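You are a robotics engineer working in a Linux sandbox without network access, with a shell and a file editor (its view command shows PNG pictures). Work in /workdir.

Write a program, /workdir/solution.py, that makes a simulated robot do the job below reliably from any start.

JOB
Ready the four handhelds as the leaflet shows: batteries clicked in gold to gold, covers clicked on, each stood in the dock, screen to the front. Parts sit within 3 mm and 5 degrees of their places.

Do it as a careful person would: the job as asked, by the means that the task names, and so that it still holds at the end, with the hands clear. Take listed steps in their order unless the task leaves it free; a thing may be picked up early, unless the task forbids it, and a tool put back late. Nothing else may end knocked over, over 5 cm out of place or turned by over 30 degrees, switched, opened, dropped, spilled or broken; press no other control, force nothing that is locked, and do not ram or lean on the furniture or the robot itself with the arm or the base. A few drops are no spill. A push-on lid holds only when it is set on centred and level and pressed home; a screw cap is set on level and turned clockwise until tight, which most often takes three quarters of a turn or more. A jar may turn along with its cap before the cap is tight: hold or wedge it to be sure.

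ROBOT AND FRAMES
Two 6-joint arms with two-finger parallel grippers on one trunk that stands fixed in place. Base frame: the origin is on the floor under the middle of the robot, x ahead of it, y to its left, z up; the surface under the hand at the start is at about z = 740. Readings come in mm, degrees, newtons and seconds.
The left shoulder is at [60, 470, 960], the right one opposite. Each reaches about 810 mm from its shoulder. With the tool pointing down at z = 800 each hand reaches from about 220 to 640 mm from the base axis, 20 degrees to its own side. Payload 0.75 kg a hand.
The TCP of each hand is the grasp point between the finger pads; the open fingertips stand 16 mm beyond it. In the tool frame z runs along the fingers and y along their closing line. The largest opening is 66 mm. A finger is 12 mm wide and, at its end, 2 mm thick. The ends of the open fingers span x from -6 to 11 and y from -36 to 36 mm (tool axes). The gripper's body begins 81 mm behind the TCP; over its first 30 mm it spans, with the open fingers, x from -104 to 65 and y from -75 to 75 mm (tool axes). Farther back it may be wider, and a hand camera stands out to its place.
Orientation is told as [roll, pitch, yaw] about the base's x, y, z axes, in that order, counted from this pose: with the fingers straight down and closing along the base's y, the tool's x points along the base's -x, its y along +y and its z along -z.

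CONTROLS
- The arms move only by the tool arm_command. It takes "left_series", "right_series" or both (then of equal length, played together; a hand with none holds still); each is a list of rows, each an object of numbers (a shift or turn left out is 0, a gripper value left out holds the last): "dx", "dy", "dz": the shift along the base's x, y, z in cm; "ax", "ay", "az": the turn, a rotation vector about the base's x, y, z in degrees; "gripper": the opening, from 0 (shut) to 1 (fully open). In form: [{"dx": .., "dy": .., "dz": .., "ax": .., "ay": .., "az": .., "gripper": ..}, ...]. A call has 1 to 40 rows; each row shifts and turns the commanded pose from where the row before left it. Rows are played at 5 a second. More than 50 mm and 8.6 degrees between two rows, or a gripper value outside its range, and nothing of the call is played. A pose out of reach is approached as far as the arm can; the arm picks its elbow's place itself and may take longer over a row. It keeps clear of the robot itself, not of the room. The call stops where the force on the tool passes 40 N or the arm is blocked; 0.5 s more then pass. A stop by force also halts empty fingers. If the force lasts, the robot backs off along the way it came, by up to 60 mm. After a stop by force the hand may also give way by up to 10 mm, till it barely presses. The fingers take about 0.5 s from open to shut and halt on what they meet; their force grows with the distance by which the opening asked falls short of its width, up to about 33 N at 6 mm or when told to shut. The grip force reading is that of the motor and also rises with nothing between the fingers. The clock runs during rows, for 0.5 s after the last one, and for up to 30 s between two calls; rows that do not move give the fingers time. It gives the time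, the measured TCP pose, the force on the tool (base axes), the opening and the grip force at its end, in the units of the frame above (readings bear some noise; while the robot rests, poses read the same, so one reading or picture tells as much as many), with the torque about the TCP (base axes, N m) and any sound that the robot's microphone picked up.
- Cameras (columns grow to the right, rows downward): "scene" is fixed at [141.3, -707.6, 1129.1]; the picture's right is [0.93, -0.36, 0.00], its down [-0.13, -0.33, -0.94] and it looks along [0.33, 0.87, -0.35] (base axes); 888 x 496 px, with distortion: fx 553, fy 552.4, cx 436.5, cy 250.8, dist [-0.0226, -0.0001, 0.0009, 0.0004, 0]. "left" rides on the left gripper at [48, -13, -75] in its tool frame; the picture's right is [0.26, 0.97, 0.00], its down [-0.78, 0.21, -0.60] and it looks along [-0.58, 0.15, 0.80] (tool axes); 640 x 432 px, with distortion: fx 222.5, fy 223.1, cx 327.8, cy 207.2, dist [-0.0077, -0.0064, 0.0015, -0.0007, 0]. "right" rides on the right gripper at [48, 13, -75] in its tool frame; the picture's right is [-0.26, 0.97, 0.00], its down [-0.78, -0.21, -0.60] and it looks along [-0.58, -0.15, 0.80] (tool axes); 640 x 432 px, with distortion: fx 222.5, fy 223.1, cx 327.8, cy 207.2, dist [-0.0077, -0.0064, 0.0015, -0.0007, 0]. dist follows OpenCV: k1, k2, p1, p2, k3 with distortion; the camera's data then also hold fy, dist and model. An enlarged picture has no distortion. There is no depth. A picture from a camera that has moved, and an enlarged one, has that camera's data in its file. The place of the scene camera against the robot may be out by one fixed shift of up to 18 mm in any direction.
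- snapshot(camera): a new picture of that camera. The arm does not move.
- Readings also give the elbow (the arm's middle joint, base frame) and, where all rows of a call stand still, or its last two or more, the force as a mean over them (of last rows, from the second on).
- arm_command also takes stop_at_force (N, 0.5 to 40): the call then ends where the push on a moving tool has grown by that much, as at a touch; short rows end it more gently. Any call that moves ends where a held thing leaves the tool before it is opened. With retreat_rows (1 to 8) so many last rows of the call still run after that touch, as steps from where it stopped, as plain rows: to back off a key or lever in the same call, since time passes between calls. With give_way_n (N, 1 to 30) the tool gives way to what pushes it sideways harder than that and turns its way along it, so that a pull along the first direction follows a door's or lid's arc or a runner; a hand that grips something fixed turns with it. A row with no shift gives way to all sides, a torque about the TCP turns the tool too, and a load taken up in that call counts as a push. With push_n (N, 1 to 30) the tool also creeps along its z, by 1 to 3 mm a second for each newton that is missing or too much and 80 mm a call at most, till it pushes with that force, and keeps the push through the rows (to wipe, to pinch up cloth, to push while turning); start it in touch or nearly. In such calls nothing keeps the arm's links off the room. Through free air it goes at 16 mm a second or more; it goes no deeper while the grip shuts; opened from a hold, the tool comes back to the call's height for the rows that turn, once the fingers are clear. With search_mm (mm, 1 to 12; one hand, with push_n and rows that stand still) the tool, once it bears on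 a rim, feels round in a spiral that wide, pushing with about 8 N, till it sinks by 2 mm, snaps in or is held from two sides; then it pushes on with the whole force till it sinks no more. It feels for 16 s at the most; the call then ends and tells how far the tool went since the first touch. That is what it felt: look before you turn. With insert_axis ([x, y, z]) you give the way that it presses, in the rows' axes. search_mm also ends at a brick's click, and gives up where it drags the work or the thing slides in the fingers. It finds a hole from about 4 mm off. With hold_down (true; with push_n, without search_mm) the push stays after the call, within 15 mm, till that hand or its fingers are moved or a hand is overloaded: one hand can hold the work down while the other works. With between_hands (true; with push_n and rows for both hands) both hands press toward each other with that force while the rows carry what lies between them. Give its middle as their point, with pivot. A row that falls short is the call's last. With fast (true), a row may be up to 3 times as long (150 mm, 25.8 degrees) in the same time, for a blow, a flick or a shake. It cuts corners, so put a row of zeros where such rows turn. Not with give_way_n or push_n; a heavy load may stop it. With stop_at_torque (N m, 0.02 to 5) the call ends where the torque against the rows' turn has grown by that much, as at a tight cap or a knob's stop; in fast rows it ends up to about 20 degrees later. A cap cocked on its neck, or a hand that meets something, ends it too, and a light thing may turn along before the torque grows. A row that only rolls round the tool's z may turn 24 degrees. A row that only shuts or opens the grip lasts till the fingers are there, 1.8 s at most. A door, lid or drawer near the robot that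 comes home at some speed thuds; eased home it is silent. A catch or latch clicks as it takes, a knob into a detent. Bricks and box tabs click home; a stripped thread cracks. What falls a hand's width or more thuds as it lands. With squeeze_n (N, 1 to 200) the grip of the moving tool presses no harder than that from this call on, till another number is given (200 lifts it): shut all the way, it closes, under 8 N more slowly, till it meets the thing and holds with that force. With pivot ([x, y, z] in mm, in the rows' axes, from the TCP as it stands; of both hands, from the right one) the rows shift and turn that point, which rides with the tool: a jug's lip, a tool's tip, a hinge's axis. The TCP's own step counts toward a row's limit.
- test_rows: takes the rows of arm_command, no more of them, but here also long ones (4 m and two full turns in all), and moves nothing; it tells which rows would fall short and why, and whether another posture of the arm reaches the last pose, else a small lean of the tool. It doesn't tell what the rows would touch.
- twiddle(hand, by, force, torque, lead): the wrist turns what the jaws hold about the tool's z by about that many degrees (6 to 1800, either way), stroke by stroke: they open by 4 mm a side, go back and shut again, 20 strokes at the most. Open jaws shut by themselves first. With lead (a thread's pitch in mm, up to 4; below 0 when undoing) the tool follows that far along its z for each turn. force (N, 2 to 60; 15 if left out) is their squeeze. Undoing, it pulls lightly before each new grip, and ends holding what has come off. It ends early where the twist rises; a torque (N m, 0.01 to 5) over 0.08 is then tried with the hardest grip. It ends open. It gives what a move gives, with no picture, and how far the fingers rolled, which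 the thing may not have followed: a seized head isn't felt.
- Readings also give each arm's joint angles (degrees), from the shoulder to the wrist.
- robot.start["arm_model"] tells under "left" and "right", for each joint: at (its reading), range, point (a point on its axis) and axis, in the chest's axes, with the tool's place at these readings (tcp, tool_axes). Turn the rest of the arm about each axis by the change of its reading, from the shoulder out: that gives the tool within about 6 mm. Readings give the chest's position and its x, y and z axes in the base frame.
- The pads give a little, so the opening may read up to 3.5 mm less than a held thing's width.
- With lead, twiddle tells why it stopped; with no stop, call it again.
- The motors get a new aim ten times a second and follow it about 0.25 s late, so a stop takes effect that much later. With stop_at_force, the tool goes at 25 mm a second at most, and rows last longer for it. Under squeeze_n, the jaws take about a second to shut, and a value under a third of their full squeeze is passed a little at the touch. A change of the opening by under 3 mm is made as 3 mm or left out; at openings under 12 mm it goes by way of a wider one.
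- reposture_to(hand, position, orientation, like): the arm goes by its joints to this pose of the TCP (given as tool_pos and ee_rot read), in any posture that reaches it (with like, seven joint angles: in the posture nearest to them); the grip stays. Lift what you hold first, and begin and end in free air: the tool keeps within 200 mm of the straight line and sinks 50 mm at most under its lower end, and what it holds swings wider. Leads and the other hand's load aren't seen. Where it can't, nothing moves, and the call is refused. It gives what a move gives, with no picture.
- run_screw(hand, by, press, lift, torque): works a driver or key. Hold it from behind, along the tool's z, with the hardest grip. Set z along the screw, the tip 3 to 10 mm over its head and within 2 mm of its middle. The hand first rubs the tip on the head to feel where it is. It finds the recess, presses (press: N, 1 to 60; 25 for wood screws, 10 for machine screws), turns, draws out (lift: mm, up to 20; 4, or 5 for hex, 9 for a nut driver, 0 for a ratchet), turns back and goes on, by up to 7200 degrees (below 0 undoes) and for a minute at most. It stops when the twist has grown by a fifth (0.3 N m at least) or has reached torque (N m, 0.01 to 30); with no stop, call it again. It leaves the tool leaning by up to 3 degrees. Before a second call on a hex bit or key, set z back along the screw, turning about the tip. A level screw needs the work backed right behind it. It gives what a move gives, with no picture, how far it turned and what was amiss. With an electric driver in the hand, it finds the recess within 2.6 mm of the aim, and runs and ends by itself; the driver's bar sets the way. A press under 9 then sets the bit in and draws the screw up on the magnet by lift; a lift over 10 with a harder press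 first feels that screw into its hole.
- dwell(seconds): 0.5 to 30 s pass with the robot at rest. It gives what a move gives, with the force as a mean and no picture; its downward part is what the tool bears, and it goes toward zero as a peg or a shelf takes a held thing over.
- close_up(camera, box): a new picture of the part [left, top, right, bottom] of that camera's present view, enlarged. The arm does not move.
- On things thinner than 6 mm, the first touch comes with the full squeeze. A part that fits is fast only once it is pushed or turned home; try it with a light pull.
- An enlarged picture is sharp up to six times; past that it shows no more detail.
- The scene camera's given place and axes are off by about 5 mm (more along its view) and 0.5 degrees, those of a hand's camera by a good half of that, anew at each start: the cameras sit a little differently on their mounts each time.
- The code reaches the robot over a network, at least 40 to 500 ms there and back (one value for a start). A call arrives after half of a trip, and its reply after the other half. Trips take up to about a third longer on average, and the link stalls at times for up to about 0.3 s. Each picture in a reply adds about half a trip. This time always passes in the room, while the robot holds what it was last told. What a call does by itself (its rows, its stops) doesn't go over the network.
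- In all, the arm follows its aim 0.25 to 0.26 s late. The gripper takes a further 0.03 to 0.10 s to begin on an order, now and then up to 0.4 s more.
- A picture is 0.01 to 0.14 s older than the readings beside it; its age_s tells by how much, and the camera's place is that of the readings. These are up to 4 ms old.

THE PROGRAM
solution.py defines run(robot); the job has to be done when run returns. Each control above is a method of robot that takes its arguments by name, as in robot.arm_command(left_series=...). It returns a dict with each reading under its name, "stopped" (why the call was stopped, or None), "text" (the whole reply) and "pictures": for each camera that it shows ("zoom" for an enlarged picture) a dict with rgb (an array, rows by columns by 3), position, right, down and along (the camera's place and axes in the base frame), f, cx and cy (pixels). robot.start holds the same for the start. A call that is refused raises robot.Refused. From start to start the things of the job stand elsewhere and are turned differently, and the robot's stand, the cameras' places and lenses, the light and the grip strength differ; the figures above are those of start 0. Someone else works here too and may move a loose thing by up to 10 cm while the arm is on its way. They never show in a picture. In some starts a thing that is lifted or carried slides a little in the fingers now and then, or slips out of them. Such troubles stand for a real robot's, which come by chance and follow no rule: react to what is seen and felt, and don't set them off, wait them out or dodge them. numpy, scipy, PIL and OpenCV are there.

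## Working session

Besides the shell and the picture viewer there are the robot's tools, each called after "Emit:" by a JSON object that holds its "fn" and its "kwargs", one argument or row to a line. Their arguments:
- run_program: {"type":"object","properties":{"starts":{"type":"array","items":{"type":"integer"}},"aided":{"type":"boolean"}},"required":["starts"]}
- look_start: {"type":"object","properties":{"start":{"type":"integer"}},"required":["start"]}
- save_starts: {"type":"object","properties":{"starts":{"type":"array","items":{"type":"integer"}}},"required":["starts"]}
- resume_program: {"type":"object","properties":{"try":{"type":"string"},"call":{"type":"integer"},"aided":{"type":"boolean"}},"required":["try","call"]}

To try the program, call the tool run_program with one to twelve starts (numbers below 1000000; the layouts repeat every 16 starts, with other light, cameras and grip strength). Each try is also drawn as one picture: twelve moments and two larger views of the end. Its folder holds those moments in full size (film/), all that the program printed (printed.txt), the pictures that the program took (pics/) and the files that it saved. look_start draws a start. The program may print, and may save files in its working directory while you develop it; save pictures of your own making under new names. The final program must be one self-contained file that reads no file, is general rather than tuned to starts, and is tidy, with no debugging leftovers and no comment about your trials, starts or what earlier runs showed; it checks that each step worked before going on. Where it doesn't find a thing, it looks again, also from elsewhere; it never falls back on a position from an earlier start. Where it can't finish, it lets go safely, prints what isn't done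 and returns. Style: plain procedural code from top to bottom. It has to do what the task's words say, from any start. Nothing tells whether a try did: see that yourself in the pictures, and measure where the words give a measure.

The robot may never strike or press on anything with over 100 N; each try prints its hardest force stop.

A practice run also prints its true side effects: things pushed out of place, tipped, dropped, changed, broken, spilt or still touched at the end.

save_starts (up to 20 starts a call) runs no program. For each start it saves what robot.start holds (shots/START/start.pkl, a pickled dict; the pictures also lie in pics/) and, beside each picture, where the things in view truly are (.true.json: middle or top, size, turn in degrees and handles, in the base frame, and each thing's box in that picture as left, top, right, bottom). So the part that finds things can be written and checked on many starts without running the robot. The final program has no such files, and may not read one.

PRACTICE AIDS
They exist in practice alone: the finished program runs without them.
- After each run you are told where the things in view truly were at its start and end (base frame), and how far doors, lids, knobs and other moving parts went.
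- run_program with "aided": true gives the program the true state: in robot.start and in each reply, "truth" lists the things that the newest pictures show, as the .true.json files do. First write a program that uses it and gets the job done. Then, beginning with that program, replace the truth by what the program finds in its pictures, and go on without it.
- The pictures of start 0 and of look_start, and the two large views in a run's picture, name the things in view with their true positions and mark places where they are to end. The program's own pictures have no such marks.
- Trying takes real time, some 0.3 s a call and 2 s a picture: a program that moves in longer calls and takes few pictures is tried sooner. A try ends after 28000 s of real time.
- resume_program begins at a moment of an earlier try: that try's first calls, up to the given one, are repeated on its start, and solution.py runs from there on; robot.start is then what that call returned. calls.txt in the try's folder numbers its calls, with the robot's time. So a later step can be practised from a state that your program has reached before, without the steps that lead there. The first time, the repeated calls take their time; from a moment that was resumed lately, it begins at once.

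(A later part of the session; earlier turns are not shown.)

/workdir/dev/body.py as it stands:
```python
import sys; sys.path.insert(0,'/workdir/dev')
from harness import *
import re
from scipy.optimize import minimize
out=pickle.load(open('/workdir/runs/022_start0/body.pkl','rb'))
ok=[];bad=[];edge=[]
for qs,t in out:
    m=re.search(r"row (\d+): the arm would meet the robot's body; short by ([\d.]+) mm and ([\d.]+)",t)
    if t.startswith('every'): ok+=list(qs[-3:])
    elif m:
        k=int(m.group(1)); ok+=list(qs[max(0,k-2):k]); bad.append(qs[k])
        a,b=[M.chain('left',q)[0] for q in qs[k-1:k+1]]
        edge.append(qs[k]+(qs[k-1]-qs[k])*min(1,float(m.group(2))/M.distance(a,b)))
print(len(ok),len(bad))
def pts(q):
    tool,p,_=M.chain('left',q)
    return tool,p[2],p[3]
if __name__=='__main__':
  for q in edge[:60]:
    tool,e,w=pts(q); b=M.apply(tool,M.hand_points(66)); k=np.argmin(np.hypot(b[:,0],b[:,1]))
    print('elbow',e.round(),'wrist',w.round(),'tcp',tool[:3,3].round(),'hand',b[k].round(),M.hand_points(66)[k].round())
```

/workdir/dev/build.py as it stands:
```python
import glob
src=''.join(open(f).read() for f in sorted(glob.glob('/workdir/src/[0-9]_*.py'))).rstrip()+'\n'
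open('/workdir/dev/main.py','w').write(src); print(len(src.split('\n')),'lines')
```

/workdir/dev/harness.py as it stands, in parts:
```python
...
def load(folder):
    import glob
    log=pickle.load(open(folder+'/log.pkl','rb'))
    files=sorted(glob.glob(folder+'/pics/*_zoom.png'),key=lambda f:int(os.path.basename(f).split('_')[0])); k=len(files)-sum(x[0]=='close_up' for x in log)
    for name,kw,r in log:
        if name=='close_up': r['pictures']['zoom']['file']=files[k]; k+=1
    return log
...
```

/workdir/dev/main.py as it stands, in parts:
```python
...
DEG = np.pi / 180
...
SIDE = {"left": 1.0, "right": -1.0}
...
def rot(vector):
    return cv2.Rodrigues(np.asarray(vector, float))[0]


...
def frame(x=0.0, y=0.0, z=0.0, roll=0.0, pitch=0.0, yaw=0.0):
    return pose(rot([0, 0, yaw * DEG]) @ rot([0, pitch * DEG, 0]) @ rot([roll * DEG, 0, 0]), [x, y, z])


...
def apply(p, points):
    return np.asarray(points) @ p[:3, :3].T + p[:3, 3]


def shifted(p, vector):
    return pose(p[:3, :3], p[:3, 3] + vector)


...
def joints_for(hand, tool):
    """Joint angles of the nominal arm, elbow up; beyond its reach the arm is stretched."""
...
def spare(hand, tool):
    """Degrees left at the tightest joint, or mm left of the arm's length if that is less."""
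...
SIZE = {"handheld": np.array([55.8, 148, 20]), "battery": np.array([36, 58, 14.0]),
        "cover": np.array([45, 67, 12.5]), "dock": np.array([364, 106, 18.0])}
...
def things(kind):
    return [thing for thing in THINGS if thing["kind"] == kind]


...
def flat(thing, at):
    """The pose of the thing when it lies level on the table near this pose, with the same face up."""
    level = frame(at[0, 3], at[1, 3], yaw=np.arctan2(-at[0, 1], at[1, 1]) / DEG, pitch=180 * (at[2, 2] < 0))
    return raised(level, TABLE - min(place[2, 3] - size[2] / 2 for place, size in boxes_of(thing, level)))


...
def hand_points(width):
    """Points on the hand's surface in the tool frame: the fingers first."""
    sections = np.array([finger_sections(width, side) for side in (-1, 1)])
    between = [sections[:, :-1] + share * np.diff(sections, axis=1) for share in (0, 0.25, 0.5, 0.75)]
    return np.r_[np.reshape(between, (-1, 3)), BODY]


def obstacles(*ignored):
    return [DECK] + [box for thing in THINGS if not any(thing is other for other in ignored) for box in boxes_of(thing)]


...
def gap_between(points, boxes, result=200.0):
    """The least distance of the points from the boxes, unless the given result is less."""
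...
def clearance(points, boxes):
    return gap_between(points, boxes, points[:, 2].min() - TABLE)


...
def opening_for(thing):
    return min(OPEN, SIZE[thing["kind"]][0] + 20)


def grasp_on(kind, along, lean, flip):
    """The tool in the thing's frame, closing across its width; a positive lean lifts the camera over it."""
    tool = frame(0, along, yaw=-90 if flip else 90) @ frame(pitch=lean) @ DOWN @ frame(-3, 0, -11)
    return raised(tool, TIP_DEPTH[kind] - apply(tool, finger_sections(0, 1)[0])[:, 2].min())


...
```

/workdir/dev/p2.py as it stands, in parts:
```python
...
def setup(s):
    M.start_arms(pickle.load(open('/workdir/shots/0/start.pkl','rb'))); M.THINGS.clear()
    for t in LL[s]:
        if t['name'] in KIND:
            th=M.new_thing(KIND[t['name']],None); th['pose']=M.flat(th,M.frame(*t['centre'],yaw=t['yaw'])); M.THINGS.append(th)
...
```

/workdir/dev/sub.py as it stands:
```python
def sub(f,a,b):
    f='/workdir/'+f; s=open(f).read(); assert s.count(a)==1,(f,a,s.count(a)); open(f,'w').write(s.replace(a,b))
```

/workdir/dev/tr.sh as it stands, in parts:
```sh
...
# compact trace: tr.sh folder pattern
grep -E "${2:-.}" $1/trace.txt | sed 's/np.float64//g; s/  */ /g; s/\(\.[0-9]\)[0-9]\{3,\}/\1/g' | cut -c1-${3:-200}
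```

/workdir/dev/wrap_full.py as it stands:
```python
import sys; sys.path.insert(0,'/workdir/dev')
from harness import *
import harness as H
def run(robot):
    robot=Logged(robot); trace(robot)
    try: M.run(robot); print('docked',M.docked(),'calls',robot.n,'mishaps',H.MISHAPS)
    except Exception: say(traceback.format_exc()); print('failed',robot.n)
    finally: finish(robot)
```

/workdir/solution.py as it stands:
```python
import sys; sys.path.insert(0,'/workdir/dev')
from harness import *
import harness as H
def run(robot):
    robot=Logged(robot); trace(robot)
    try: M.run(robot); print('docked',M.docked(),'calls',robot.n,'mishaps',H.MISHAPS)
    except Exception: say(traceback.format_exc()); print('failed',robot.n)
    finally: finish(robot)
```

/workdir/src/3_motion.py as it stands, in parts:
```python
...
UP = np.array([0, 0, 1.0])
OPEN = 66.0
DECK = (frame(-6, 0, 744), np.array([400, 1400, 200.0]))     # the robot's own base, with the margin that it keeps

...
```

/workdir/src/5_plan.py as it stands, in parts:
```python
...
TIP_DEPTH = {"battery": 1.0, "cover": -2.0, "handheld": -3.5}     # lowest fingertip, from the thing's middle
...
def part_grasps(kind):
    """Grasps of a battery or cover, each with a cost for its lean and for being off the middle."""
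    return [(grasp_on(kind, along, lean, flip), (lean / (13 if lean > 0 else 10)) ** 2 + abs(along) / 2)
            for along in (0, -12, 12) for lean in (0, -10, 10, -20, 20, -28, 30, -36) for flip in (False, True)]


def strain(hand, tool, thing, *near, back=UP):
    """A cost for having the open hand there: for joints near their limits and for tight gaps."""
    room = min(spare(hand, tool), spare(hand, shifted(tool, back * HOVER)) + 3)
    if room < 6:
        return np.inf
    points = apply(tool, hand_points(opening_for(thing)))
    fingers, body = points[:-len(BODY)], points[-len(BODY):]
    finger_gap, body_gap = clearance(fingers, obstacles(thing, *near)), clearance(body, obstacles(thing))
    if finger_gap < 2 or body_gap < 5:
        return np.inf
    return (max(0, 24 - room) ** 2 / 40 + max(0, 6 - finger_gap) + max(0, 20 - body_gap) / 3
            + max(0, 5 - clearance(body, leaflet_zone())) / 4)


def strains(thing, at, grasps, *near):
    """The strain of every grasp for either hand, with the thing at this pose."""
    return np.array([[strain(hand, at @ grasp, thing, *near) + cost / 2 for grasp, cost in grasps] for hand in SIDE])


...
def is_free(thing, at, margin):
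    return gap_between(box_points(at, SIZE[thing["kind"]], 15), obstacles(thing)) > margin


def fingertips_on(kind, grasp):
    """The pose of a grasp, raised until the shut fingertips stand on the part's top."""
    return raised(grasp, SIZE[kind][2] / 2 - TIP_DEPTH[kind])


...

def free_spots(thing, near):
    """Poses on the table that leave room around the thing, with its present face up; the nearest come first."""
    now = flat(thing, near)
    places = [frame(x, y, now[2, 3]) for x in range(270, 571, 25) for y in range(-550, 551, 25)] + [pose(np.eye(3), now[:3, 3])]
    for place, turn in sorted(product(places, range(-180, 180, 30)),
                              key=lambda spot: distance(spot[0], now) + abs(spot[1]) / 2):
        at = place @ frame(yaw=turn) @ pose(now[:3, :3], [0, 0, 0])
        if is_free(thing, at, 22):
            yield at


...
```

```bash
cd /workdir/dev; cat > p4.py <<'E'
from p2 import *
def why(hand,tool,thing,back=M.UP):
    pts=M.apply(tool,M.hand_points(M.opening_for(thing))); f,b=pts[:-len(M.BODY)],pts[-len(M.BODY):]
    return 'q %s spare %.0f %.0f fgap %.0f bgap %.0f deck %.0f'%(np.degrees(M.joints_for(hand,tool)).round(),M.spare(hand,tool),M.spare(hand,M.shifted(tool,back*45)),M.clearance(f,M.obstacles(thing)),M.clearance(b,M.obstacles(thing)),M.gap_between(b,[M.DECK]))
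for s,i in ((6,0),(8,1),(9,0)):
    setup(s); p=M.things('battery')[i]; print(s,p['pose'][:3,3])
    for flip in (0,1):
        for lean in (-36,-20,0,20,30,40):
            print('  ',flip,lean,why('left',p['pose']@M.grasp_on('battery',0,lean,flip),p))
for s,k in ((12,3),(13,1)):
    setup(s); h=M.things('handheld')[0]; at=M.things('dock')[0]['pose']@M.SLOTS[k]; print(s,at[:3,3])
    for hand in M.SIDE:
        for g,_ in M.DOCKING[4:]:
            print('  ',hand,why(hand,at@g,h,at[:3,1]*62/45),'%.0f'%M.spare(hand,at@g@M.frame(z=-45)))
E
python3 p4.py
```

```text
6 [256. 326. 747.]
   0 -36 q [ 50.  30. 122. -18.  63. 166.] spare 9 12 fgap 8 bgap -3 deck -3
   0 -20 q [ 45.  21. 132. -15.  45. 160.] spare 15 18 fgap 3 bgap -2 deck -2
   0 0 q [ 36.  13. 144.  -0.  23. 139.] spare 15 26 fgap -4 bgap -0 deck -0
   0 20 q [ 22.  12. 154.  82.  17.  44.] spare 9 15 fgap -10 bgap -41 deck -41
   0 30 q [ 13.  16. 157. 104.  28.  14.] spare 20 20 fgap -12 bgap -44 deck -44
   0 40 q [  3.  23. 158. 108.  40.  -2.] spare 20 18 fgap -14 bgap -50 deck -50
   1 -36 q [   9.   18.  158.  107.   35. -174.] spare 1 20 fgap -12 bgap -35 deck -35
   1 -20 q [  23.   11.  153.   80.   16. -132.] spare 8 15 fgap -8 bgap -26 deck -26
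   1 0 q [ 37.  13. 143.   0.  23. -40.] spare 15 26 fgap -2 bgap -0 deck -0
   1 20 q [ 46.  22. 131. -14.  45. -20.] spare 37 46 fgap 5 bgap -2 deck -2
   1 30 q [ 49.  27. 124. -17.  56. -16.] spare 43 50 fgap 8 bgap -2 deck -2
   1 40 q [ 51.  34. 118. -18.  67. -13.] spare 36 44 fgap 8 bgap -4 deck 1
8 [205. 376. 747.]
   0 -36 q [ 41.  25. 134.  -8.  57. 175.] spare 0 1 fgap -26 bgap -13 deck -13
   0 -20 q [ 39.  15. 145.  -8.  40. 172.] spare 3 5 fgap -34 bgap -9 deck -9
   0 0 q [ 33.   6. 159.  -0.  15. 160.] spare 7 15 fgap -44 bgap -0 deck -0
   0 20 q [ 19.   7. 171. 143.  19.   3.] spare 7 6 fgap -53 bgap -41 deck -41
   0 30 q [  6.  18. 175. 145.  40. -15.] spare 3 2 fgap -58 bgap -64 deck -64
   0 40 q [-14.  36. 176. 136.  59. -36.] spare 2 -1 fgap -63 bgap -88 deck -88
   1 -36 q [ -2.  25. 176. 141.  51. 157.] spare 2 1 fgap -59 bgap -66 deck -66
   1 -20 q [  21.    6.  170.  141.   17. -173.] spare 2 6 fgap -52 bgap -41 deck -41
   1 0 q [ 33.   7. 158.   0.  16. -20.] spare 8 22 fgap -43 bgap -16 deck -16
   1 20 q [ 39.  16. 144.  -7.  40.  -8.] spare 32 35 fgap -33 bgap -12 deck -12
   1 30 q [ 41.  22. 137.  -8.  51.  -6.] spare 41 41 fgap -27 bgap -10 deck -10
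   1 40 q [ 42.  29. 130.  -8.  61.  -5.] spare 41 47 fgap -22 bgap -15 deck -15
9 [255. 221. 747.]
   0 -36 q [  31.   22.  142.   91.   33. -153.] spare 22 26 fgap 5 bgap -5 deck -5
   0 -20 q [  41.   18.  138.   53.   21. -107.] spare 13 20 fgap 1 bgap -7 deck -7
   0 0 q [ 52.  21. 128.   0.  31. -46.] spare 23 32 fgap -3 bgap -0 deck -0
   0 20 q [ 60.  29. 115. -15.  53. -27.] spare 41 48 fgap -7 bgap -32 deck -32
   0 30 q [ 63.  34. 109. -19.  64. -23.] spare 36 42 fgap -8 bgap -34 deck -34
   0 40 q [ 65.  40. 102. -21.  74. -20.] spare 30 36 fgap -9 bgap -37 deck -37
   1 -36 q [ 64.  37. 106. -20.  70. 159.] spare 16 18 fgap -8 bgap -30 deck -30
   1 -20 q [ 60.  28. 116. -15.  52. 153.] spare 22 24 fgap -6 bgap -26 deck -26
   1 0 q [ 52.  21. 129.  -0.  31. 134.] spare 23 31 fgap -2 bgap -0 deck -0
   1 20 q [ 40.  18. 138.  55.  21.  71.] spare 13 19 fgap 2 bgap -6 deck -6
   1 30 q [ 34.  21. 141.  83.  27.  38.] spare 19 22 fgap 4 bgap -7 deck -7
   1 40 q [ 28.  25. 143.  95.  37.  19.] spare 29 30 fgap 6 bgap -6 deck -6
12 [627.6 -29.7 838.4]
   left q [ 51.  71.  34. -90.  38. -81.] spare -1 -1 fgap 71 bgap 45 deck 193 11
   left q [  50.   71.   27.  -65.   39. -105.] spare -1 -7 fgap 78 bgap 62 deck 200 13
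   left q [  49.   76.   11.  -42.   50. -128.] spare -7 -24 fgap 82 bgap 84 deck 200 12
   left q [  48.   73.   11.  -31.   58. -136.] spare -26 -46 fgap 82 bgap 108 deck 200 -5
   right q [ 52.  82.  11. -78.  64. -92.] spare -12 -11 fgap 71 bgap 45 deck 193 1
   right q [  51.   79.   11.  -66.   65. -101.] spare -9 -17 fgap 78 bgap 62 deck 200 3
   right q [  50.   76.   11.  -54.   68. -109.] spare -16 -29 fgap 82 bgap 84 deck 200 -5
   right q [  48.   73.   11.  -43.   73. -115.] spare -29 -44 fgap 82 bgap 108 deck 200 -17
13 [608.4  -9.  838.4]
   left q [ 53.  67.  42. -91.  47. -75.] spare 3 6 fgap 71 bgap 45 deck 175 12
   left q [ 52.  65.  38. -72.  47. -92.] spare 5 4 fgap 78 bgap 63 deck 197 15
   left q [  51.   68.   26.  -52.   52. -112.] spare 2 -10 fgap 82 bgap 84 deck 200 14
   left q [  50.   73.   11.  -36.   63. -127.] spare -12 -30 fgap 82 bgap 108 deck 200 7
   right q [ 53.  70.  36. -86.  56. -79.] spare 0 3 fgap 71 bgap 45 deck 175 9
   right q [ 53.  68.  32. -70.  55. -93.] spare 2 -5 fgap 78 bgap 63 deck 197 11
   right q [  51.   74.   14.  -52.   62. -112.] spare -4 -14 fgap 82 bgap 84 deck 200 11
   right q [  50.   73.   11.  -40.   69. -120.] spare -14 -31 fgap 82 bgap 108 deck 200 1
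```

```bash
cd /workdir; ls shots/8 shots/8/pics; python3 - <<'E'
import pickle
s=pickle.load(open('shots/8/start.pkl','rb'))
for j in s['arm_model']['left']['joints'] if 'joints' in s['arm_model']['left'] else s['arm_model']['left']: print(j)
E
ls dev runs | head -120
```

```text
shots/8:
pics
start.pkl

shots/8/pics:
000_left.json
000_left.png
000_left.true.json
000_right.json
000_right.png
000_right.true.json
000_scene.json
000_scene.png
000_scene.true.json
at
range
point
axis
slides
tcp
tool_axes
dev:
__pycache__
body.py
body2.py
build.py
c1.py
c2.py
c3.py
c4.py
exp.py
f1.py
f2.py
f3.py
fitstat.py
harness.py
j1.py
j2.py
j3.py
j4.py
j5.py
j6.py
j7.py
k0.py
k1.py
kin.py
layouts.pkl
main.py
mont.py
p1.py
p2.py
p3.py
p4.py
s1.py
s2.py
shape.py
sub.py
t1.py
tr.sh
truecal.pkl
vis0.py
wrap_dock.py
wrap_full.py
wrap_parts.py

runs:
002_start0
003_start1
004_start1
005_start1
005_start4
005_start7
005_start8
006_start2
006_start27
006_start9
007_start2
008_start2
009_start2
010_start2
011_start2
011_start9
012_start2
012_start9
013_start2
014_start2
015_start2
016_start2
016_start9
017_start0
017_start10
017_start12
017_start13
017_start3
017_start8
018_start1
018_start9
019_start1
019_start9
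020_start1
020_start9
021_start1
021_start4
021_start5
021_start9
022_start0
023_start4
024_start5
025_start4
025_start5
```

Emit:
{"fn": "look_start", "kwargs": {
  "start": 8
}}

```text
time: 0.0
left_tool_pos: [405.5, 95.4, 959.7]
left_ee_rot: [1.0, 0.9, -0.3]
left_force: [-0.3, 0.7, -0.5]
left_ft_torque: [-0.04, -0.02, 0.0]
left_grip_width: 66.1
left_finger_force: 0.0
left_joint angles: [47.3, 33.4, 0.0, 60.1, 0.0, 87.8, 46.9]
left_elbow: [206.1, 312.0, 1178.0]
right_tool_pos: [350.0, -227.9, 1021.5]
right_ee_rot: [-0.7, 0.9, 0.2]
right_force: [0.4, 0.6, 0.5]
right_ft_torque: [0.0, -0.03, -0.03]
right_grip_width: 66.1
right_finger_force: 0.0
right_joint angles: [39.8, 4.6, 0.0, 91.7, 0.0, 84.8, 39.5]
right_elbow: [124.1, -417.1, 1254.1]
chest position: [-0.2, 0.1, 959.9]
chest axes: [[1.0, 0.0, 0.0], [0.0, 1.0, 0.0], [0.0, 0.0, 1.0]]
pictures: runs/026_start8/pics/000_scene.png, runs/026_start8/pics/000_right.png, runs/026_start8/pics/000_left.png
```

View /workdir/runs/026_start8/pics/000_scene.png

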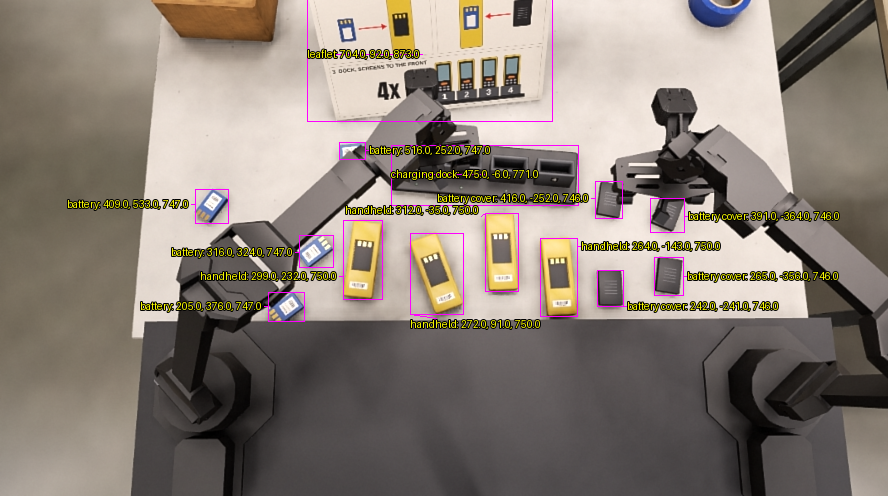

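```bash
cd /workdir; python3 - <<'E'
import pickle
s=pickle.load(open('shots/8/start.pkl','rb'))
print(s['arm_model']['left']['range'])
E
cat dev/body2.py | head -60
```

```text
[[-175.0, 175.0], [-104.0, 70.0], [0.0, 0.0], [2.0, 178.0], [-175.0, 175.0], [-105.0, 126.0], [-175.0, 175.0]]
import sys; sys.path.insert(0,'/workdir/dev')
from body import *
HP=M.hand_points(66)
def P(q):
    tool,e,w=pts(q); return M.apply(tool,HP),np.linspace(e,w,6)
okp=[P(q) for q in ok]; ep=[P(q) for q in edge]
A=np.array([p[0] for p in okp]); E=np.array([p[0] for p in ep])
# occupancy of allowed hand points in x-z for |y|<100, and y 100..300
for lo,hi in((-100,100),(100,200),(200,330),(330,500)):
    p=A.reshape(-1,3); p=p[(p[:,1]>lo)&(p[:,1]<hi)]
    print(lo,hi,[(z,int(p[(p[:,2]>z)&(p[:,2]<=z+20),0].min(initial=999))) for z in range(720,1100,20)])
F=np.array([p[1] for p in okp]).reshape(-1,3)
print('forearm',[(y,int(F[(F[:,1]>y)&(F[:,1]<=y+40),0].min(initial=999))) for y in range(-120,300,40)])
def sd(P,a,c):
    dx=P[...,0]-a; dz=P[...,2]-c
    return (np.hypot(np.maximum(dx,0),np.maximum(dz,0))+np.minimum(np.maximum(dx,dz),0)).min(-1)
res=[]
for a in range(150,260,5):
  for c in range(760,860,5):
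    e=sd(E,a,c); res.append((e.std(),a,c,e.mean()))
for r in sorted(res)[:6]:
    _,a,c,m=r; e=sd(E,a,c); o=sd(A,a,c); print(r,np.percentile(e,[0,10,50,90,100]),np.percentile(o,[0,1,3,10]))
log=load('/workdir/runs/021_start9'); q=M.joints_for('left',M.read_tool(log[139][2],'left')); T=M.chain('left',q)[0]
print(sd(M.apply(T,HP),a,c))
_,a,c,m=sorted(res)[0]
e=sd(E,a,c)
for k in np.argsort(-e)[:12]:
    d=np.hypot(np.maximum(E[k][:,0]-a,0),np.maximum(E[k][:,2]-c,0)); print(round(e[k]),HP[d.argmin()],E[k][d.argmin()], M.inv(M.chain('left',edge[k])[0])[:3,2])
```

```bash
cd /workdir; grep -h "robot's body" runs/*/trace.txt | cut -c1-400 | head -5; python3 - <<'E'
import json,numpy as np
c=json.load(open('runs/026_start8/pics/000_scene.json')); print({k:v for k,v in c.items()})
R=np.array([c['right'],c['down'],c['along']]).T; p=np.array(c['position'])
for u,v in((145,322),(830,319)):
    d=R@np.array([(u-c['cx'])/c['f'],(v-c['cy'])/c['f'],1])
    print([ (p+d*(z-p[2])/d[2]).round() for z in (740,780,800,820,840)])
E
```

```text
   >> 139 None ["left hand out of reach, approached as far as the arm can: row 1 (row 1: the arm would meet the robot's body; short by 3.0 mm and 0.0 degrees)"]
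{'position': [111.3, 79.0, 1865.3], 'right': [-0.0021, -1.0, 0.0], 'down': [-0.9824, 0.0021, -0.1869], 'along': [0.1869, -0.0004, -0.9824], 'f': 581.5, 'cx': 436.5, 'cy': 250.8, 'fy': 581.0, 'dist': [-0.0226, -0.0001, 0.0009, 0.0004, 0], 'model': 'radial', 'age_s': 0.031}
[array([187., 640., 740.]), array([184., 620., 780.]), array([183., 610., 800.]), array([182., 600., 820.]), array([180., 590., 840.])]
[array([ 190., -679.,  740.]), array([ 187., -652.,  780.]), array([ 186., -639.,  800.]), array([ 184., -625.,  820.]), array([ 183., -612.,  840.])]
```

```bash
cd /workdir/dev; python3 - <<'E'
from sub import sub
sub('src/3_motion.py','DECK = (frame(-6, 0, 744), np.array([400, 1400, 200.0]))','DECK = (frame(-13, 0, 736), np.array([400, 1400, 200.0]))')
sub('src/5_plan.py','''def strain(hand, tool, thing, *near, back=UP):
    """A cost for having the open hand there: for joints near their limits and for tight gaps."""''','''def strain(hand, tool, thing, *near, back=UP, shut=False):
    """A cost for having the hand there: for joints near their limits and for tight gaps."""''')
sub('src/5_plan.py','hand_points(opening_for(thing)))\n    fingers','hand_points(0 if shut else opening_for(thing)))\n    fingers')
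s=open('/workdir/src/5_plan.py').read()
a=s.index('def fingertips_on'); b=s.index('def free_spots')
s=s[:a]+'''def touches(kind):
    """Ways to set the shut fingertips on a part's top, each with a cost."""
    return [(frame(x, y, SIZE[kind][2] / 2 - TIP_DEPTH[kind], yaw=turn) @ grasp_on(kind, 0, lean, False),
             (lean / 20) ** 2 + np.hypot(x, y) / 4)
            for x, y in ((0, 0), (0, 16), (0, -16), (9, 0), (-9, 0)) for turn in range(0, 360, 30) for lean in (0, -20, 20, 36)]


def plan_drag(kind):
    """A part that cannot be grasped, and how a hand's shut fingertips can slide it to where it can."""
    grasps, tools, options = part_grasps(kind), touches(kind), []
    for part, hand in product(things(kind), SIDE):
        if np.isfinite(strains(part, part["pose"], grasps, part["on"]).min()):
            continue
        cost, touch = min(((strain(hand, part["pose"] @ tool, part, shut=True) + cost, tool) for tool, cost in tools),
                          key=lambda option: option[0])
        for length, turn in product((50, 80, 120), range(0, 360, 30)):
            shift = rot([0, 0, turn * DEG]) @ [length, 0, 0]
            end = shifted(part["pose"], shift)
            total = cost + strain(hand, end @ touch, part, shut=True) + length / 20
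            if np.isfinite(total) and all(is_free(part, shifted(part["pose"], shift * share), 20 * share - 5)
                                          for share in (0.25, 0.5, 0.75, 1)):
                options.append((total + strains(part, flat(part, end), grasps).min(), (hand, part, touch, shift)))
    cost, drag = min(options, key=lambda option: option[0], default=(np.inf, None))
    return drag if np.isfinite(cost) else None


'''+s[b:]
open('/workdir/src/5_plan.py','w').write(s)
E
python3 build.py; (python3 p2.py 6 8 9 &  python3 p2.py 10 12; wait)
```

```text
1469 lines
6 L-0 L-0 L+10 L*+20 R-0 | R-0 R-0 R-10 R*-0 L+10 | R-0h+0>0 R-0h+0>1 L-0h+10>3 R-12h+10>2 11s
10 L-0 L+20 L*-0 R+10 drag[-43.  25.] L*-0 R+10 | R-0 R-0 R+10 R-20 | L-0h+0>1 R-0h+10>0 L+12h+0>2 R*[295.   0.] L-0h+0>3 19s
8 L-0 L-0 L-10 drag[80.  0.] L*+10 R-0 | R-0 R-0 R*+10 L+10 R*-10 L+10 | L-0h+0>3 R-0h+0>0 R-12h+0>1 L-12h+0>2 11s
9 L-0 L-10 L-0 L*-0 R+10 | R-0 R-0 R+10 R*+10 L-0 | L-0h+0>2 R-0h+0>0 L-0h+0>3 R-0h+10>1 11s
12 L-0 L-0 L+10 L-28 | R-0 R*-0 L+30 R*-10 L+30 drag[-120.    0.] R*-0 L+30 | R+12h+0>1 L*[295. -25.] R-0h+0>0 L*[320. -25.] R-0h+10>2 STUCK no handheld can be brought to the dock 47s
```

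```bash
cd /workdir; cp dev/wrap_full.py solution.py
```

```text
(no output)
```

Emit:
{"fn": "run_program", "kwargs": {
  "starts": [2,4,5,7],
  "aided": true
}}

```text
start 2: the program ran to its end; ended at 1117 s after 925 calls; force stops 1, the hardest at 40 N; side effects: hh unit3 is still touched; picture: runs/027_start2/film.png
truly, at the start (base frame, mm): charging dock middle [557.0, 74.0, 771.0], turned -105.0 degrees; handheld middle [312.0, 230.0, 750.0], turned -82.0 degrees; handheld middle [296.0, 121.0, 750.0], turned -97.0 degrees; handheld middle [316.0, 12.0, 750.0], turned -88.0 degrees; handheld middle [313.0, -87.0, 750.0], turned -75.0 degrees; battery middle [335.0, 373.0, 747.0], turned -39.0 degrees; battery cover middle [298.0, -198.0, 746.0], turned 151.0 degrees; battery middle [454.0, 377.0, 747.0], turned -169.0 degrees; battery cover middle [415.0, -373.0, 746.0], turned -97.0 degrees; battery middle [546.0, 374.0, 747.0], turned 61.0 degrees; battery cover middle [532.0, -185.0, 746.0], turned -54.0 degrees; battery middle [374.0, 520.0, 747.0], turned 91.0 degrees; battery cover middle [392.0, -266.0, 746.0], turned -100.0 degrees
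truly, at the end (base frame, mm): charging dock middle [557.0, 74.0, 771.0], turned -105.0 degrees; handheld middle [310.0, 228.0, 750.0], turned -81.0 degrees; handheld middle [297.0, 115.0, 750.0], turned -97.0 degrees; handheld middle [320.0, 10.0, 750.0], turned -88.0 degrees; handheld middle [304.0, -474.0, 986.0], turned -90.0 degrees; battery middle [316.0, 229.0, 762.0], turned -81.0 degrees; battery cover middle [303.0, 114.0, 766.0], turned -97.0 degrees; battery middle [326.0, 11.0, 762.0], turned -88.0 degrees; battery cover middle [316.0, 229.0, 766.0], turned 99.0 degrees; battery cover middle [326.0, 11.0, 766.0], turned -88.0 degrees; battery middle [305.0, -474.0, 999.0], turned -90.0 degrees; battery cover middle [303.0, -474.0, 1003.0], turned 90.0 degrees
docked 0 calls 925 mishaps ['91:the left hand was stopped: stopped in row 8 (left hand): the held thing left the tool; the commanded pose is now the measured one.', '310:the right hand was stopped: stopped in row 1 (right hand): the force on the tool passed its limit at 40 N (the readings are from after the stop); the commanded pose is now the measured one.', '361:the right hand was stopped: stopped in row 2 (right hand): the held thing left the tool; the commanded pose is now the measured one.', '453:the handheld is not where it was.', '842:the left hand did not get hold of the handheld.', '923:the left hand did not get hold of the handheld.']

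start 4: the program ran to its end; ended at 1453 s after 1185 calls; force stops 0; side effects: hh unit2 is still touched; picture: runs/027_start4/film.png
truly, at the start (base frame, mm): charging dock middle [507.0, 63.0, 771.0], turned -77.0 degrees; handheld middle [291.0, 213.0, 750.0], turned -91.0 degrees; handheld middle [277.0, 121.0, 750.0], turned -83.0 degrees; handheld middle [291.0, 37.0, 750.0], turned -88.0 degrees; handheld middle [281.0, -106.0, 750.0], turned -86.0 degrees; battery middle [285.0, 326.0, 747.0], turned -128.0 degrees; battery cover middle [273.0, -211.0, 746.0], turned -87.0 degrees; battery middle [463.0, 433.0, 747.0], turned -112.0 degrees; battery cover middle [397.0, -365.0, 746.0], turned -116.0 degrees; battery middle [512.0, 310.0, 747.0], turned 67.0 degrees; battery cover middle [414.0, -188.0, 746.0], turned -113.0 degrees; battery middle [244.0, 508.0, 747.0], turned 144.0 degrees; battery cover middle [389.0, -285.0, 746.0], turned -90.0 degrees; leaflet middle [764.0, 101.0, 873.0], turned -87.0 degrees
truly, at the end (base frame, mm): charging dock middle [506.0, 63.0, 771.0], turned -77.0 degrees; handheld middle [292.0, 212.0, 750.0], turned -91.0 degrees; handheld middle [279.0, 118.0, 750.0], turned -83.0 degrees; handheld middle [343.0, 472.0, 987.0], turned -92.0 degrees; handheld middle [282.0, -104.0, 750.0], turned -86.0 degrees; battery middle [285.0, 119.0, 762.0], turned -83.0 degrees; battery cover middle [337.0, 472.0, 971.0], turned 88.0 degrees; battery middle [298.0, 212.0, 762.0], turned -91.0 degrees; battery cover middle [298.0, 212.0, 766.0], turned 89.0 degrees; battery middle [337.0, 472.0, 975.0], turned -92.0 degrees; battery cover middle [285.0, 119.0, 766.0], turned 97.0 degrees; battery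 middle [288.0, -103.0, 762.0], turned -86.0 degrees; battery cover middle [288.0, -103.0, 766.0], turned 94.0 degrees
docked 0 calls 1185 mishaps ['576:the handheld does not go into the dock.', '700:the handheld does not go into the dock.', '819:the handheld does not go into the dock.', '939:the handheld does not go into the dock.', '1062:the handheld does not go into the dock.', '1184:the handheld does not go into the dock.']

start 5: the program ran to its end; ended at 1616 s after 1491 calls; force stops 0; side effects: hh unit0 is still touched; picture: runs/027_start5/film.png
truly, at the start (base frame, mm): charging dock middle [560.0, 0.0, 771.0], turned -86.0 degrees; handheld middle [359.0, 168.0, 750.0], turned -88.0 degrees; handheld middle [304.0, 86.0, 750.0], turned -86.0 degrees; handheld middle [313.0, -15.0, 750.0], turned -106.0 degrees; handheld middle [320.0, -112.0, 750.0], turned -94.0 degrees; battery middle [407.0, 264.0, 747.0], turned -5.0 degrees; battery cover middle [278.0, -249.0, 746.0], turned -70.0 degrees; battery middle [544.0, 346.0, 747.0], turned -151.0 degrees; battery cover middle [335.0, -364.0, 746.0], turned -99.0 degrees; battery middle [289.0, 343.0, 747.0], turned 77.0 degrees; battery cover middle [432.0, -207.0, 746.0], turned -164.0 degrees; battery middle [391.0, 497.0, 747.0], turned -179.0 degrees; battery cover middle [434.0, -355.0, 746.0], turned -75.0 degrees
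truly, at the end (base frame, mm): charging dock middle [560.0, 0.0, 771.0], turned -86.0 degrees; handheld middle [341.0, -473.0, 985.0], turned -88.0 degrees; handheld middle [305.0, 85.0, 750.0], turned -85.0 degrees; handheld middle [324.0, -34.0, 750.0], turned -108.0 degrees; handheld middle [323.0, -107.0, 750.0], turned -95.0 degrees; battery middle [335.0, -474.0, 973.0], turned -88.0 degrees; battery cover middle [329.0, -108.0, 766.0], turned -95.0 degrees; battery middle [329.0, -36.0, 762.0], turned -108.0 degrees; battery cover middle [335.0, -474.0, 968.0], turned 92.0 degrees; battery middle [329.0, -108.0, 762.0], turned -95.0 degrees; battery cover middle [311.0, 86.0, 766.0], turned -85.0 degrees; battery middle [311.0, 86.0, 762.0], turned -85.0 degrees; battery cover middle [329.0, -36.0, 766.0], turned 72.0 degrees
docked 0 calls 1491 mishaps ['827:the dock is not where it was.', '954:the handheld does not go into the dock.', '1075:the handheld does not go into the dock.', '1236:the handheld does not go into the dock.', '1363:the handheld does not go into the dock.', '1490:the handheld does not go into the dock.']

start 7: the program ran to its end; ended at 1330 s after 1121 calls; force stops 0; side effects: hh unit0 is still touched; picture: runs/027_start7/film.png
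truly, at the start (base frame, mm): charging dock middle [536.0, 6.0, 771.0], turned -103.0 degrees; handheld middle [299.0, 143.0, 750.0], turned -85.0 degrees; handheld middle [325.0, 11.0, 750.0], turned -95.0 degrees; handheld middle [317.0, -70.0, 750.0], turned -90.0 degrees; handheld middle [328.0, -156.0, 750.0], turned -96.0 degrees; battery middle [526.0, 388.0, 747.0], turned -149.0 degrees; battery cover middle [300.0, -296.0, 746.0], turned -99.0 degrees; battery middle [299.0, 361.0, 747.0], turned 27.0 degrees; battery cover middle [316.0, -422.0, 746.0], turned -63.0 degrees; battery middle [438.0, 264.0, 747.0], turned 129.0 degrees; battery cover middle [560.0, -255.0, 746.0], turned -96.0 degrees; battery middle [322.0, 213.0, 747.0], turned 83.0 degrees; battery cover middle [555.0, -391.0, 746.0], turned -91.0 degrees
truly, at the end (base frame, mm): charging dock middle [535.0, 6.0, 771.0], turned -103.0 degrees; handheld middle [338.0, -475.0, 985.0], turned -90.0 degrees; handheld middle [326.0, 12.0, 750.0], turned -95.0 degrees; handheld middle [321.0, -68.0, 750.0], turned -90.0 degrees; handheld middle [580.0, 132.0, 838.0], turned 77.0 degrees; battery middle [332.0, -476.0, 973.0], turned -90.0 degrees; battery cover middle [597.0, 128.0, 840.0], turned -103.0 degrees; battery middle [332.0, 12.0, 762.0], turned -95.0 degrees; battery cover middle [332.0, 12.0, 766.0], turned 85.0 degrees; battery middle [593.0, 129.0, 841.0], turned 77.0 degrees; battery cover middle [331.0, -476.0, 969.0], turned 90.0 degrees; battery middle [327.0, -68.0, 762.0], turned -90.0 degrees; battery cover middle [327.0, -68.0, 766.0], turned 90.0 degrees
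docked 0 calls 1121 mishaps ['401:the handheld is not where it was.', '456:the cover is not where it was.', '755:the handheld does not stand properly in the dock.', '888:the handheld does not go into the dock.', '1018:the handheld does not go into the dock.', '1120:the handheld is not where it was.']
```

```bash
cd /workdir; awk '/^move_handheld/{f=1} f' runs/027_start4/trace.txt | head -60 | sed 's/np.float64//g; s/  */ /g' | cut -c1-220
```

```text
move_handheld @467 t=570
pick @467 t=570 left handheld[290. 40.3 750.8] [ 0. 3. 11.] [-180. 0. -90.]
 see #470 handheld ['battery', 'cover'] 285/1.00 moved [-1.5 0.1 -0.2] [-0.5 0.1 -0.2] at [290. 41.8 750.6] [ -0.3 0.1 -88. ] true [291.0, 39.0, 750.0] yaw -88.0 tilt 0
 approach @475 22 True [-1.9 3.4 -2. 0.7 0.5 0.2] F [-3.9 6.1 1.9]
 see #476 handheld ['battery', 'cover'] 251/0.87 moved [-0.1 -0.5 0.5] [-0.1 -0.1 -0.1] at [289.5 41.9 751.1] [ -0.5 0. -88. ] true [291.0, 39.0, 750.0] yaw -88.0 tilt 0
 approach @480 0 True [-1.2 -0.6 0.2 -0.2 0.2 -0. ] F [-1.7 2. 2.6]
 see #483 handheld ['battery', 'cover'] 228/0.96 moved [-1.2 -0.5 -0.3] [0.2 0. 0.1] at [287.5 47.2 776.4] [ -0.7 1.1 -88.1] true [289.0, 44.0, 776.0] yaw -88.0 tilt 1
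hand_over @483 t=586 left [ 0. 45. -11.] [-0. 0. 90.]
 see #487 handheld ['battery', 'cover'] 292/0.85 moved [ 0.1 -0.3 -2.5] [-0.8 0.3 -0.2] at [326.8 -3.8 916.2] [ 73.6 0.9 179.7] true [329.0, -5.0, 916.0] yaw 180.0 tilt 74
 approach @493 36 True [ 0.3 0.5 -0.9 0. 0.1 -0.1] F [-2.6 -2.6 2.8]
 see #494 handheld ['battery', 'cover'] 295/0.86 moved [ 0.5 0.2 -0.2] [-0.1 0.2 0. ] at [326.2 -3.4 915.1] [ 73.5 0.8 179.9] true [329.0, -4.0, 915.0] yaw 180.0 tilt 74
 approach @499 0 True [ 0.2 -0.9 1.7 0.3 -0.1 0.2] F [-2.7 -4.5 3.3]
 see #505 handheld ['battery', 'cover'] 275/0.86 moved [-0.2 -0.4 -0.9] [ 0. 0.3 -0. ] at [326. -2.9 911.2] [ 73.8 0.6 -179.7] true [328.0, -3.0, 911.0] yaw 180.0 tilt 75
dock @505 t=620 right 
 see #508 handheld ['battery', 'cover'] 273/0.86 moved [ 0.8 -0.7 1.4] [-0. 0.2 0. ] at [560.2 -61.1 909.6] [100.3 -0.2 102.8] true [561.0, -63.0, 909.0] yaw 102.0 tilt 101
 see #508 dock [] 106/0.61 moved [ 2.1 -1.9 4.2] [ 5.5 2.9 -0.2] at [504.3 62.7 753.2] [ 5.5 2.9 -77.3] true [507.0, 63.0, 771.0] yaw -77.0 tilt 0
 approach @514 46 True [ 0.9 -0.7 -0.2 -0.1 -0.1 0. ] F [-0.5 -1.3 0.6]
 see #515 handheld ['battery', 'cover'] 268/0.84 moved [ 0.3 -0.2 0.2] [ 0.1 -0.1 0. ] at [546.9 -68.2 881.2] [ 94. -2.8 102.6] true [548.0, -70.0, 881.0] yaw 102.0 tilt 95
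 see #515 dock [] 76/0.46 moved [-0.1 -1.3 -1.1] [ 0.3 -0.1 1.6] at [503.2 62.6 752.1] [ 5.9 2.7 -75.7] true [507.0, 63.0, 771.0] yaw -77.0 tilt 0
 approach @522 2 False [ 4.6 1.4 20.3 0.4 -1.1 0. ] F [ 0.1 -0.2 15.2]
 press @522 6 [ 5. 1.5 22.2] F [ 0.1 -0.2 15.2] False
 see #523 handheld ['battery', 'cover'] 247/0.88 moved [0.5 0.3 0. ] [ 1.8 -0.5 0.2] at [544.3 -66.6 858.9] [ 94.4 -2.9 103.9] true [545.0, -68.0, 860.0] yaw 103.0 tilt 95
 see #523 dock [] 69/0.45 moved [ 0.3 -0. -1. ] [ 0.1 -0.2 0.2] at [503.3 62.4 751.1] [ 6. 2.5 -75.5] true [507.0, 63.0, 771.0] yaw -77.0 tilt 0
 stands False [ 1.6 23.7 2.1] [-1.7 -0.5 0.5]
 see #525 handheld ['battery', 'cover'] 266/0.84 moved [1. 1.3 3. ] [-3.5 -0.6 0.7] at [549.9 -66.1 881.6] [ 93.1 -2.8 103.4] true [551.0, -68.0, 881.0] yaw 103.0 tilt 94
 see #525 dock [] 102/0.63 moved [ 0. -2.3 7.4] [1.2 2.7 0.5] at [500.5 61.3 758.1] [ 7.2 5.1 -74.8] true [507.0, 63.0, 771.0] yaw -77.0 tilt 0
 approach @528 46 True [-0.9 0.7 0.9 0. -0.2 0.2] F [ 5.1 7.5 -8.4]
 see #529 handheld ['battery', 'cover'] 262/0.82 moved [0.6 0.6 0.4] [-0.1 -0.2 0. ] at [545.6 -70. 882.9] [ 92. -5.1 105.2] true [547.0, -71.0, 882.0] yaw 105.0 tilt 93
 see #529 dock [] 67/0.41 89/0.53 moved [-0.3 1.5 -4.2] [ 0. -1. -0.2] at [502.3 62.4 754.2] [ 7.2 4.2 -75.1] true [507.0, 63.0, 771.0] yaw -77.0 tilt 0
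 approach @538 2 False [ 7.7 2.3 32.3 1. -0.9 -0. ] F [ 1.3 2.8 15.8]
 press @538 6 [ 8.1 2.4 34.2] F [ 1.3 2.8 15.8] False
 see #539 handheld ['battery', 'cover'] 258/0.81 moved [ 0.2 -0.3 -1. ] [ 2.4 0.5 -0.5] at [545.1 -68.1 868.9] [ 93.5 -4.4 105.5] true [546.0, -70.0, 870.0] yaw 105.0 tilt 94
 see #539 dock [] 86/0.53 moved [ 0.3 -0.6 -0.4] [ 0. -0.2 0.2] at [501.8 62.1 753.7] [ 7.2 4. -75. ] true [507.0, 63.0, 771.0] yaw -77.0 tilt 0
 stands False [ 3.3 34.5 4.3] [-1.3 0.5 0.4]
 see #541 handheld ['battery', 'cover'] 251/0.78 moved [0.6 0.6 1.5] [-1.3 0.4 0.3] at [547. -68.1 879.2] [ 94.4 -4.2 106. ] true [548.0, -70.0, 879.0] yaw 105.0 tilt 95
 see #541 dock [] 116/0.70 moved [ 0.3 4.1 -9. ] [ 0.3 -3.8 -1.4] at [506.8 63.7 745.3] [ 7.4 0.3 -76.8] true [507.0, 63.0, 771.0] yaw -77.0 tilt 0
 approach @541 46 True [ 4.4 -8. -0.4 3.2 3.2 2.9] F [-0.3 0.3 -7.6]
 see #542 handheld ['battery', 'cover'] 253/0.80 moved [0. 0.4 0.1] [-0.2 -0.2 0. ] at [547.1 -68.1 879.6] [ 94.2 -4.2 105.8] true [548.0, -70.0, 879.0] yaw 105.0 tilt 95
 see #542 dock [] 117/0.71 moved [ 0.1 0. -0.2] [ 0. -0.1 -0. ] at [506.8 63.7 745.1] [ 7.4 0.2 -76.9] true [507.0, 63.0, 771.0] yaw -77.0 tilt 0
 approach @553 2 False [ 4.9 2. 22.1 0.7 -1.1 0.1] F [11.8 12.2 12.5]
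 press @553 6 [ 5.3 2.1 24. ] F [11.8 12.2 12.5] False
 see #554 handheld ['battery', 'cover'] 256/0.90 moved [-0. 0.2 -0.9] [ 2.1 0.8 -0.5] at [541.5 -62.9 859.4] [ 93. -0.2 104.1] true [542.0, -64.0, 860.0] yaw 103.0 tilt 93
 see #554 dock [] 104/0.68 moved [ 0.6 -0.9 -0.3] [-0.3 -0.1 0.3] at [506.1 62.9 744.7] [ 7.2 0.1 -76.6] true [507.0, 63.0, 771.0] yaw -77.0 tilt 0
 stands False [ 1.5 24.8 2.1] [-1.8 0.6 0.1]
 see #556 handheld ['battery', 'cover'] 265/0.84 moved [0.6 1.3 2.5] [-3. -0.8 0.3] at [546.5 -60.6 880.6] [ 92. 0.2 103.3] true [547.0, -62.0, 880.0] yaw 103.0 tilt 93
 see #556 dock [] 89/0.55 moved [ 0.1 -3.5 6.6] [3.5 2.6 1.1] at [501.9 61.8 750.8] [ 10.7 2.5 -75.1] true [507.0, 63.0, 771.0] yaw -77.0 tilt 0
 approach @566 46 True [-0.3 -1.6 0.2 -0. -0.1 -0.1] F [-5.1 -5.5 -0.2]
 see #567 handheld ['battery', 'cover'] 271/0.85 moved [0.7 0.5 0.4] [-0.1 -0.3 0. ] at [540.4 -69.8 880.8] [ 88.6 -2.5 104.4] true [542.0, -71.0, 881.0] yaw 104.0 tilt 90
 see #567 dock [] 82/0.50 moved [-0.6 -2.4 1.5] [0.2 0.2 0.4] at [499.2 61.6 751.9] [ 10.9 2.6 -74.7] true [507.0, 63.0, 771.0] yaw -77.0 tilt 0
 approach @574 2 False [ 5.2 2.3 29.3 0.7 -1.5 -0. ] F [-2.7 -1.3 15.5]
 press @574 6 [ 5.7 2.4 31.3] F [-2.7 -1.3 15.5] False
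 see #575 handheld ['battery', 'cover'] 259/0.81 moved [0.2 0.7 0.8] [-0.3 -0.4 -0.3] at [536.8 -67.9 868.2] [ 86.7 -2.6 105. ] true [538.0, -69.0, 868.0] yaw 105.0 tilt 88
 see #575 dock [] 76/0.47 moved [ 0.4 1.2 -1.5] [-0. 0.3 0.1] at [500.8 61.7 750.7] [ 10.9 2.9 -74.5] true [507.0, 63.0, 771.0] yaw -77.0 tilt 0
 stands False [ 3.6 34.1 4.1] [-4.4 -0.5 -0.3]
Looking the table over again: the handheld does not go into the dock.
withdraw @576 t=693
set_down @578 t=696 right 
 approach @585 2 True [ 0.5 0.7 0.3 0.3 -0.1 -0.1] F [ 3. 3.1 -0.7]
 press @590 6 [0.9 1.6 0.1] F [-1.8 -3. 8.6] False
survey @593 t=714
```

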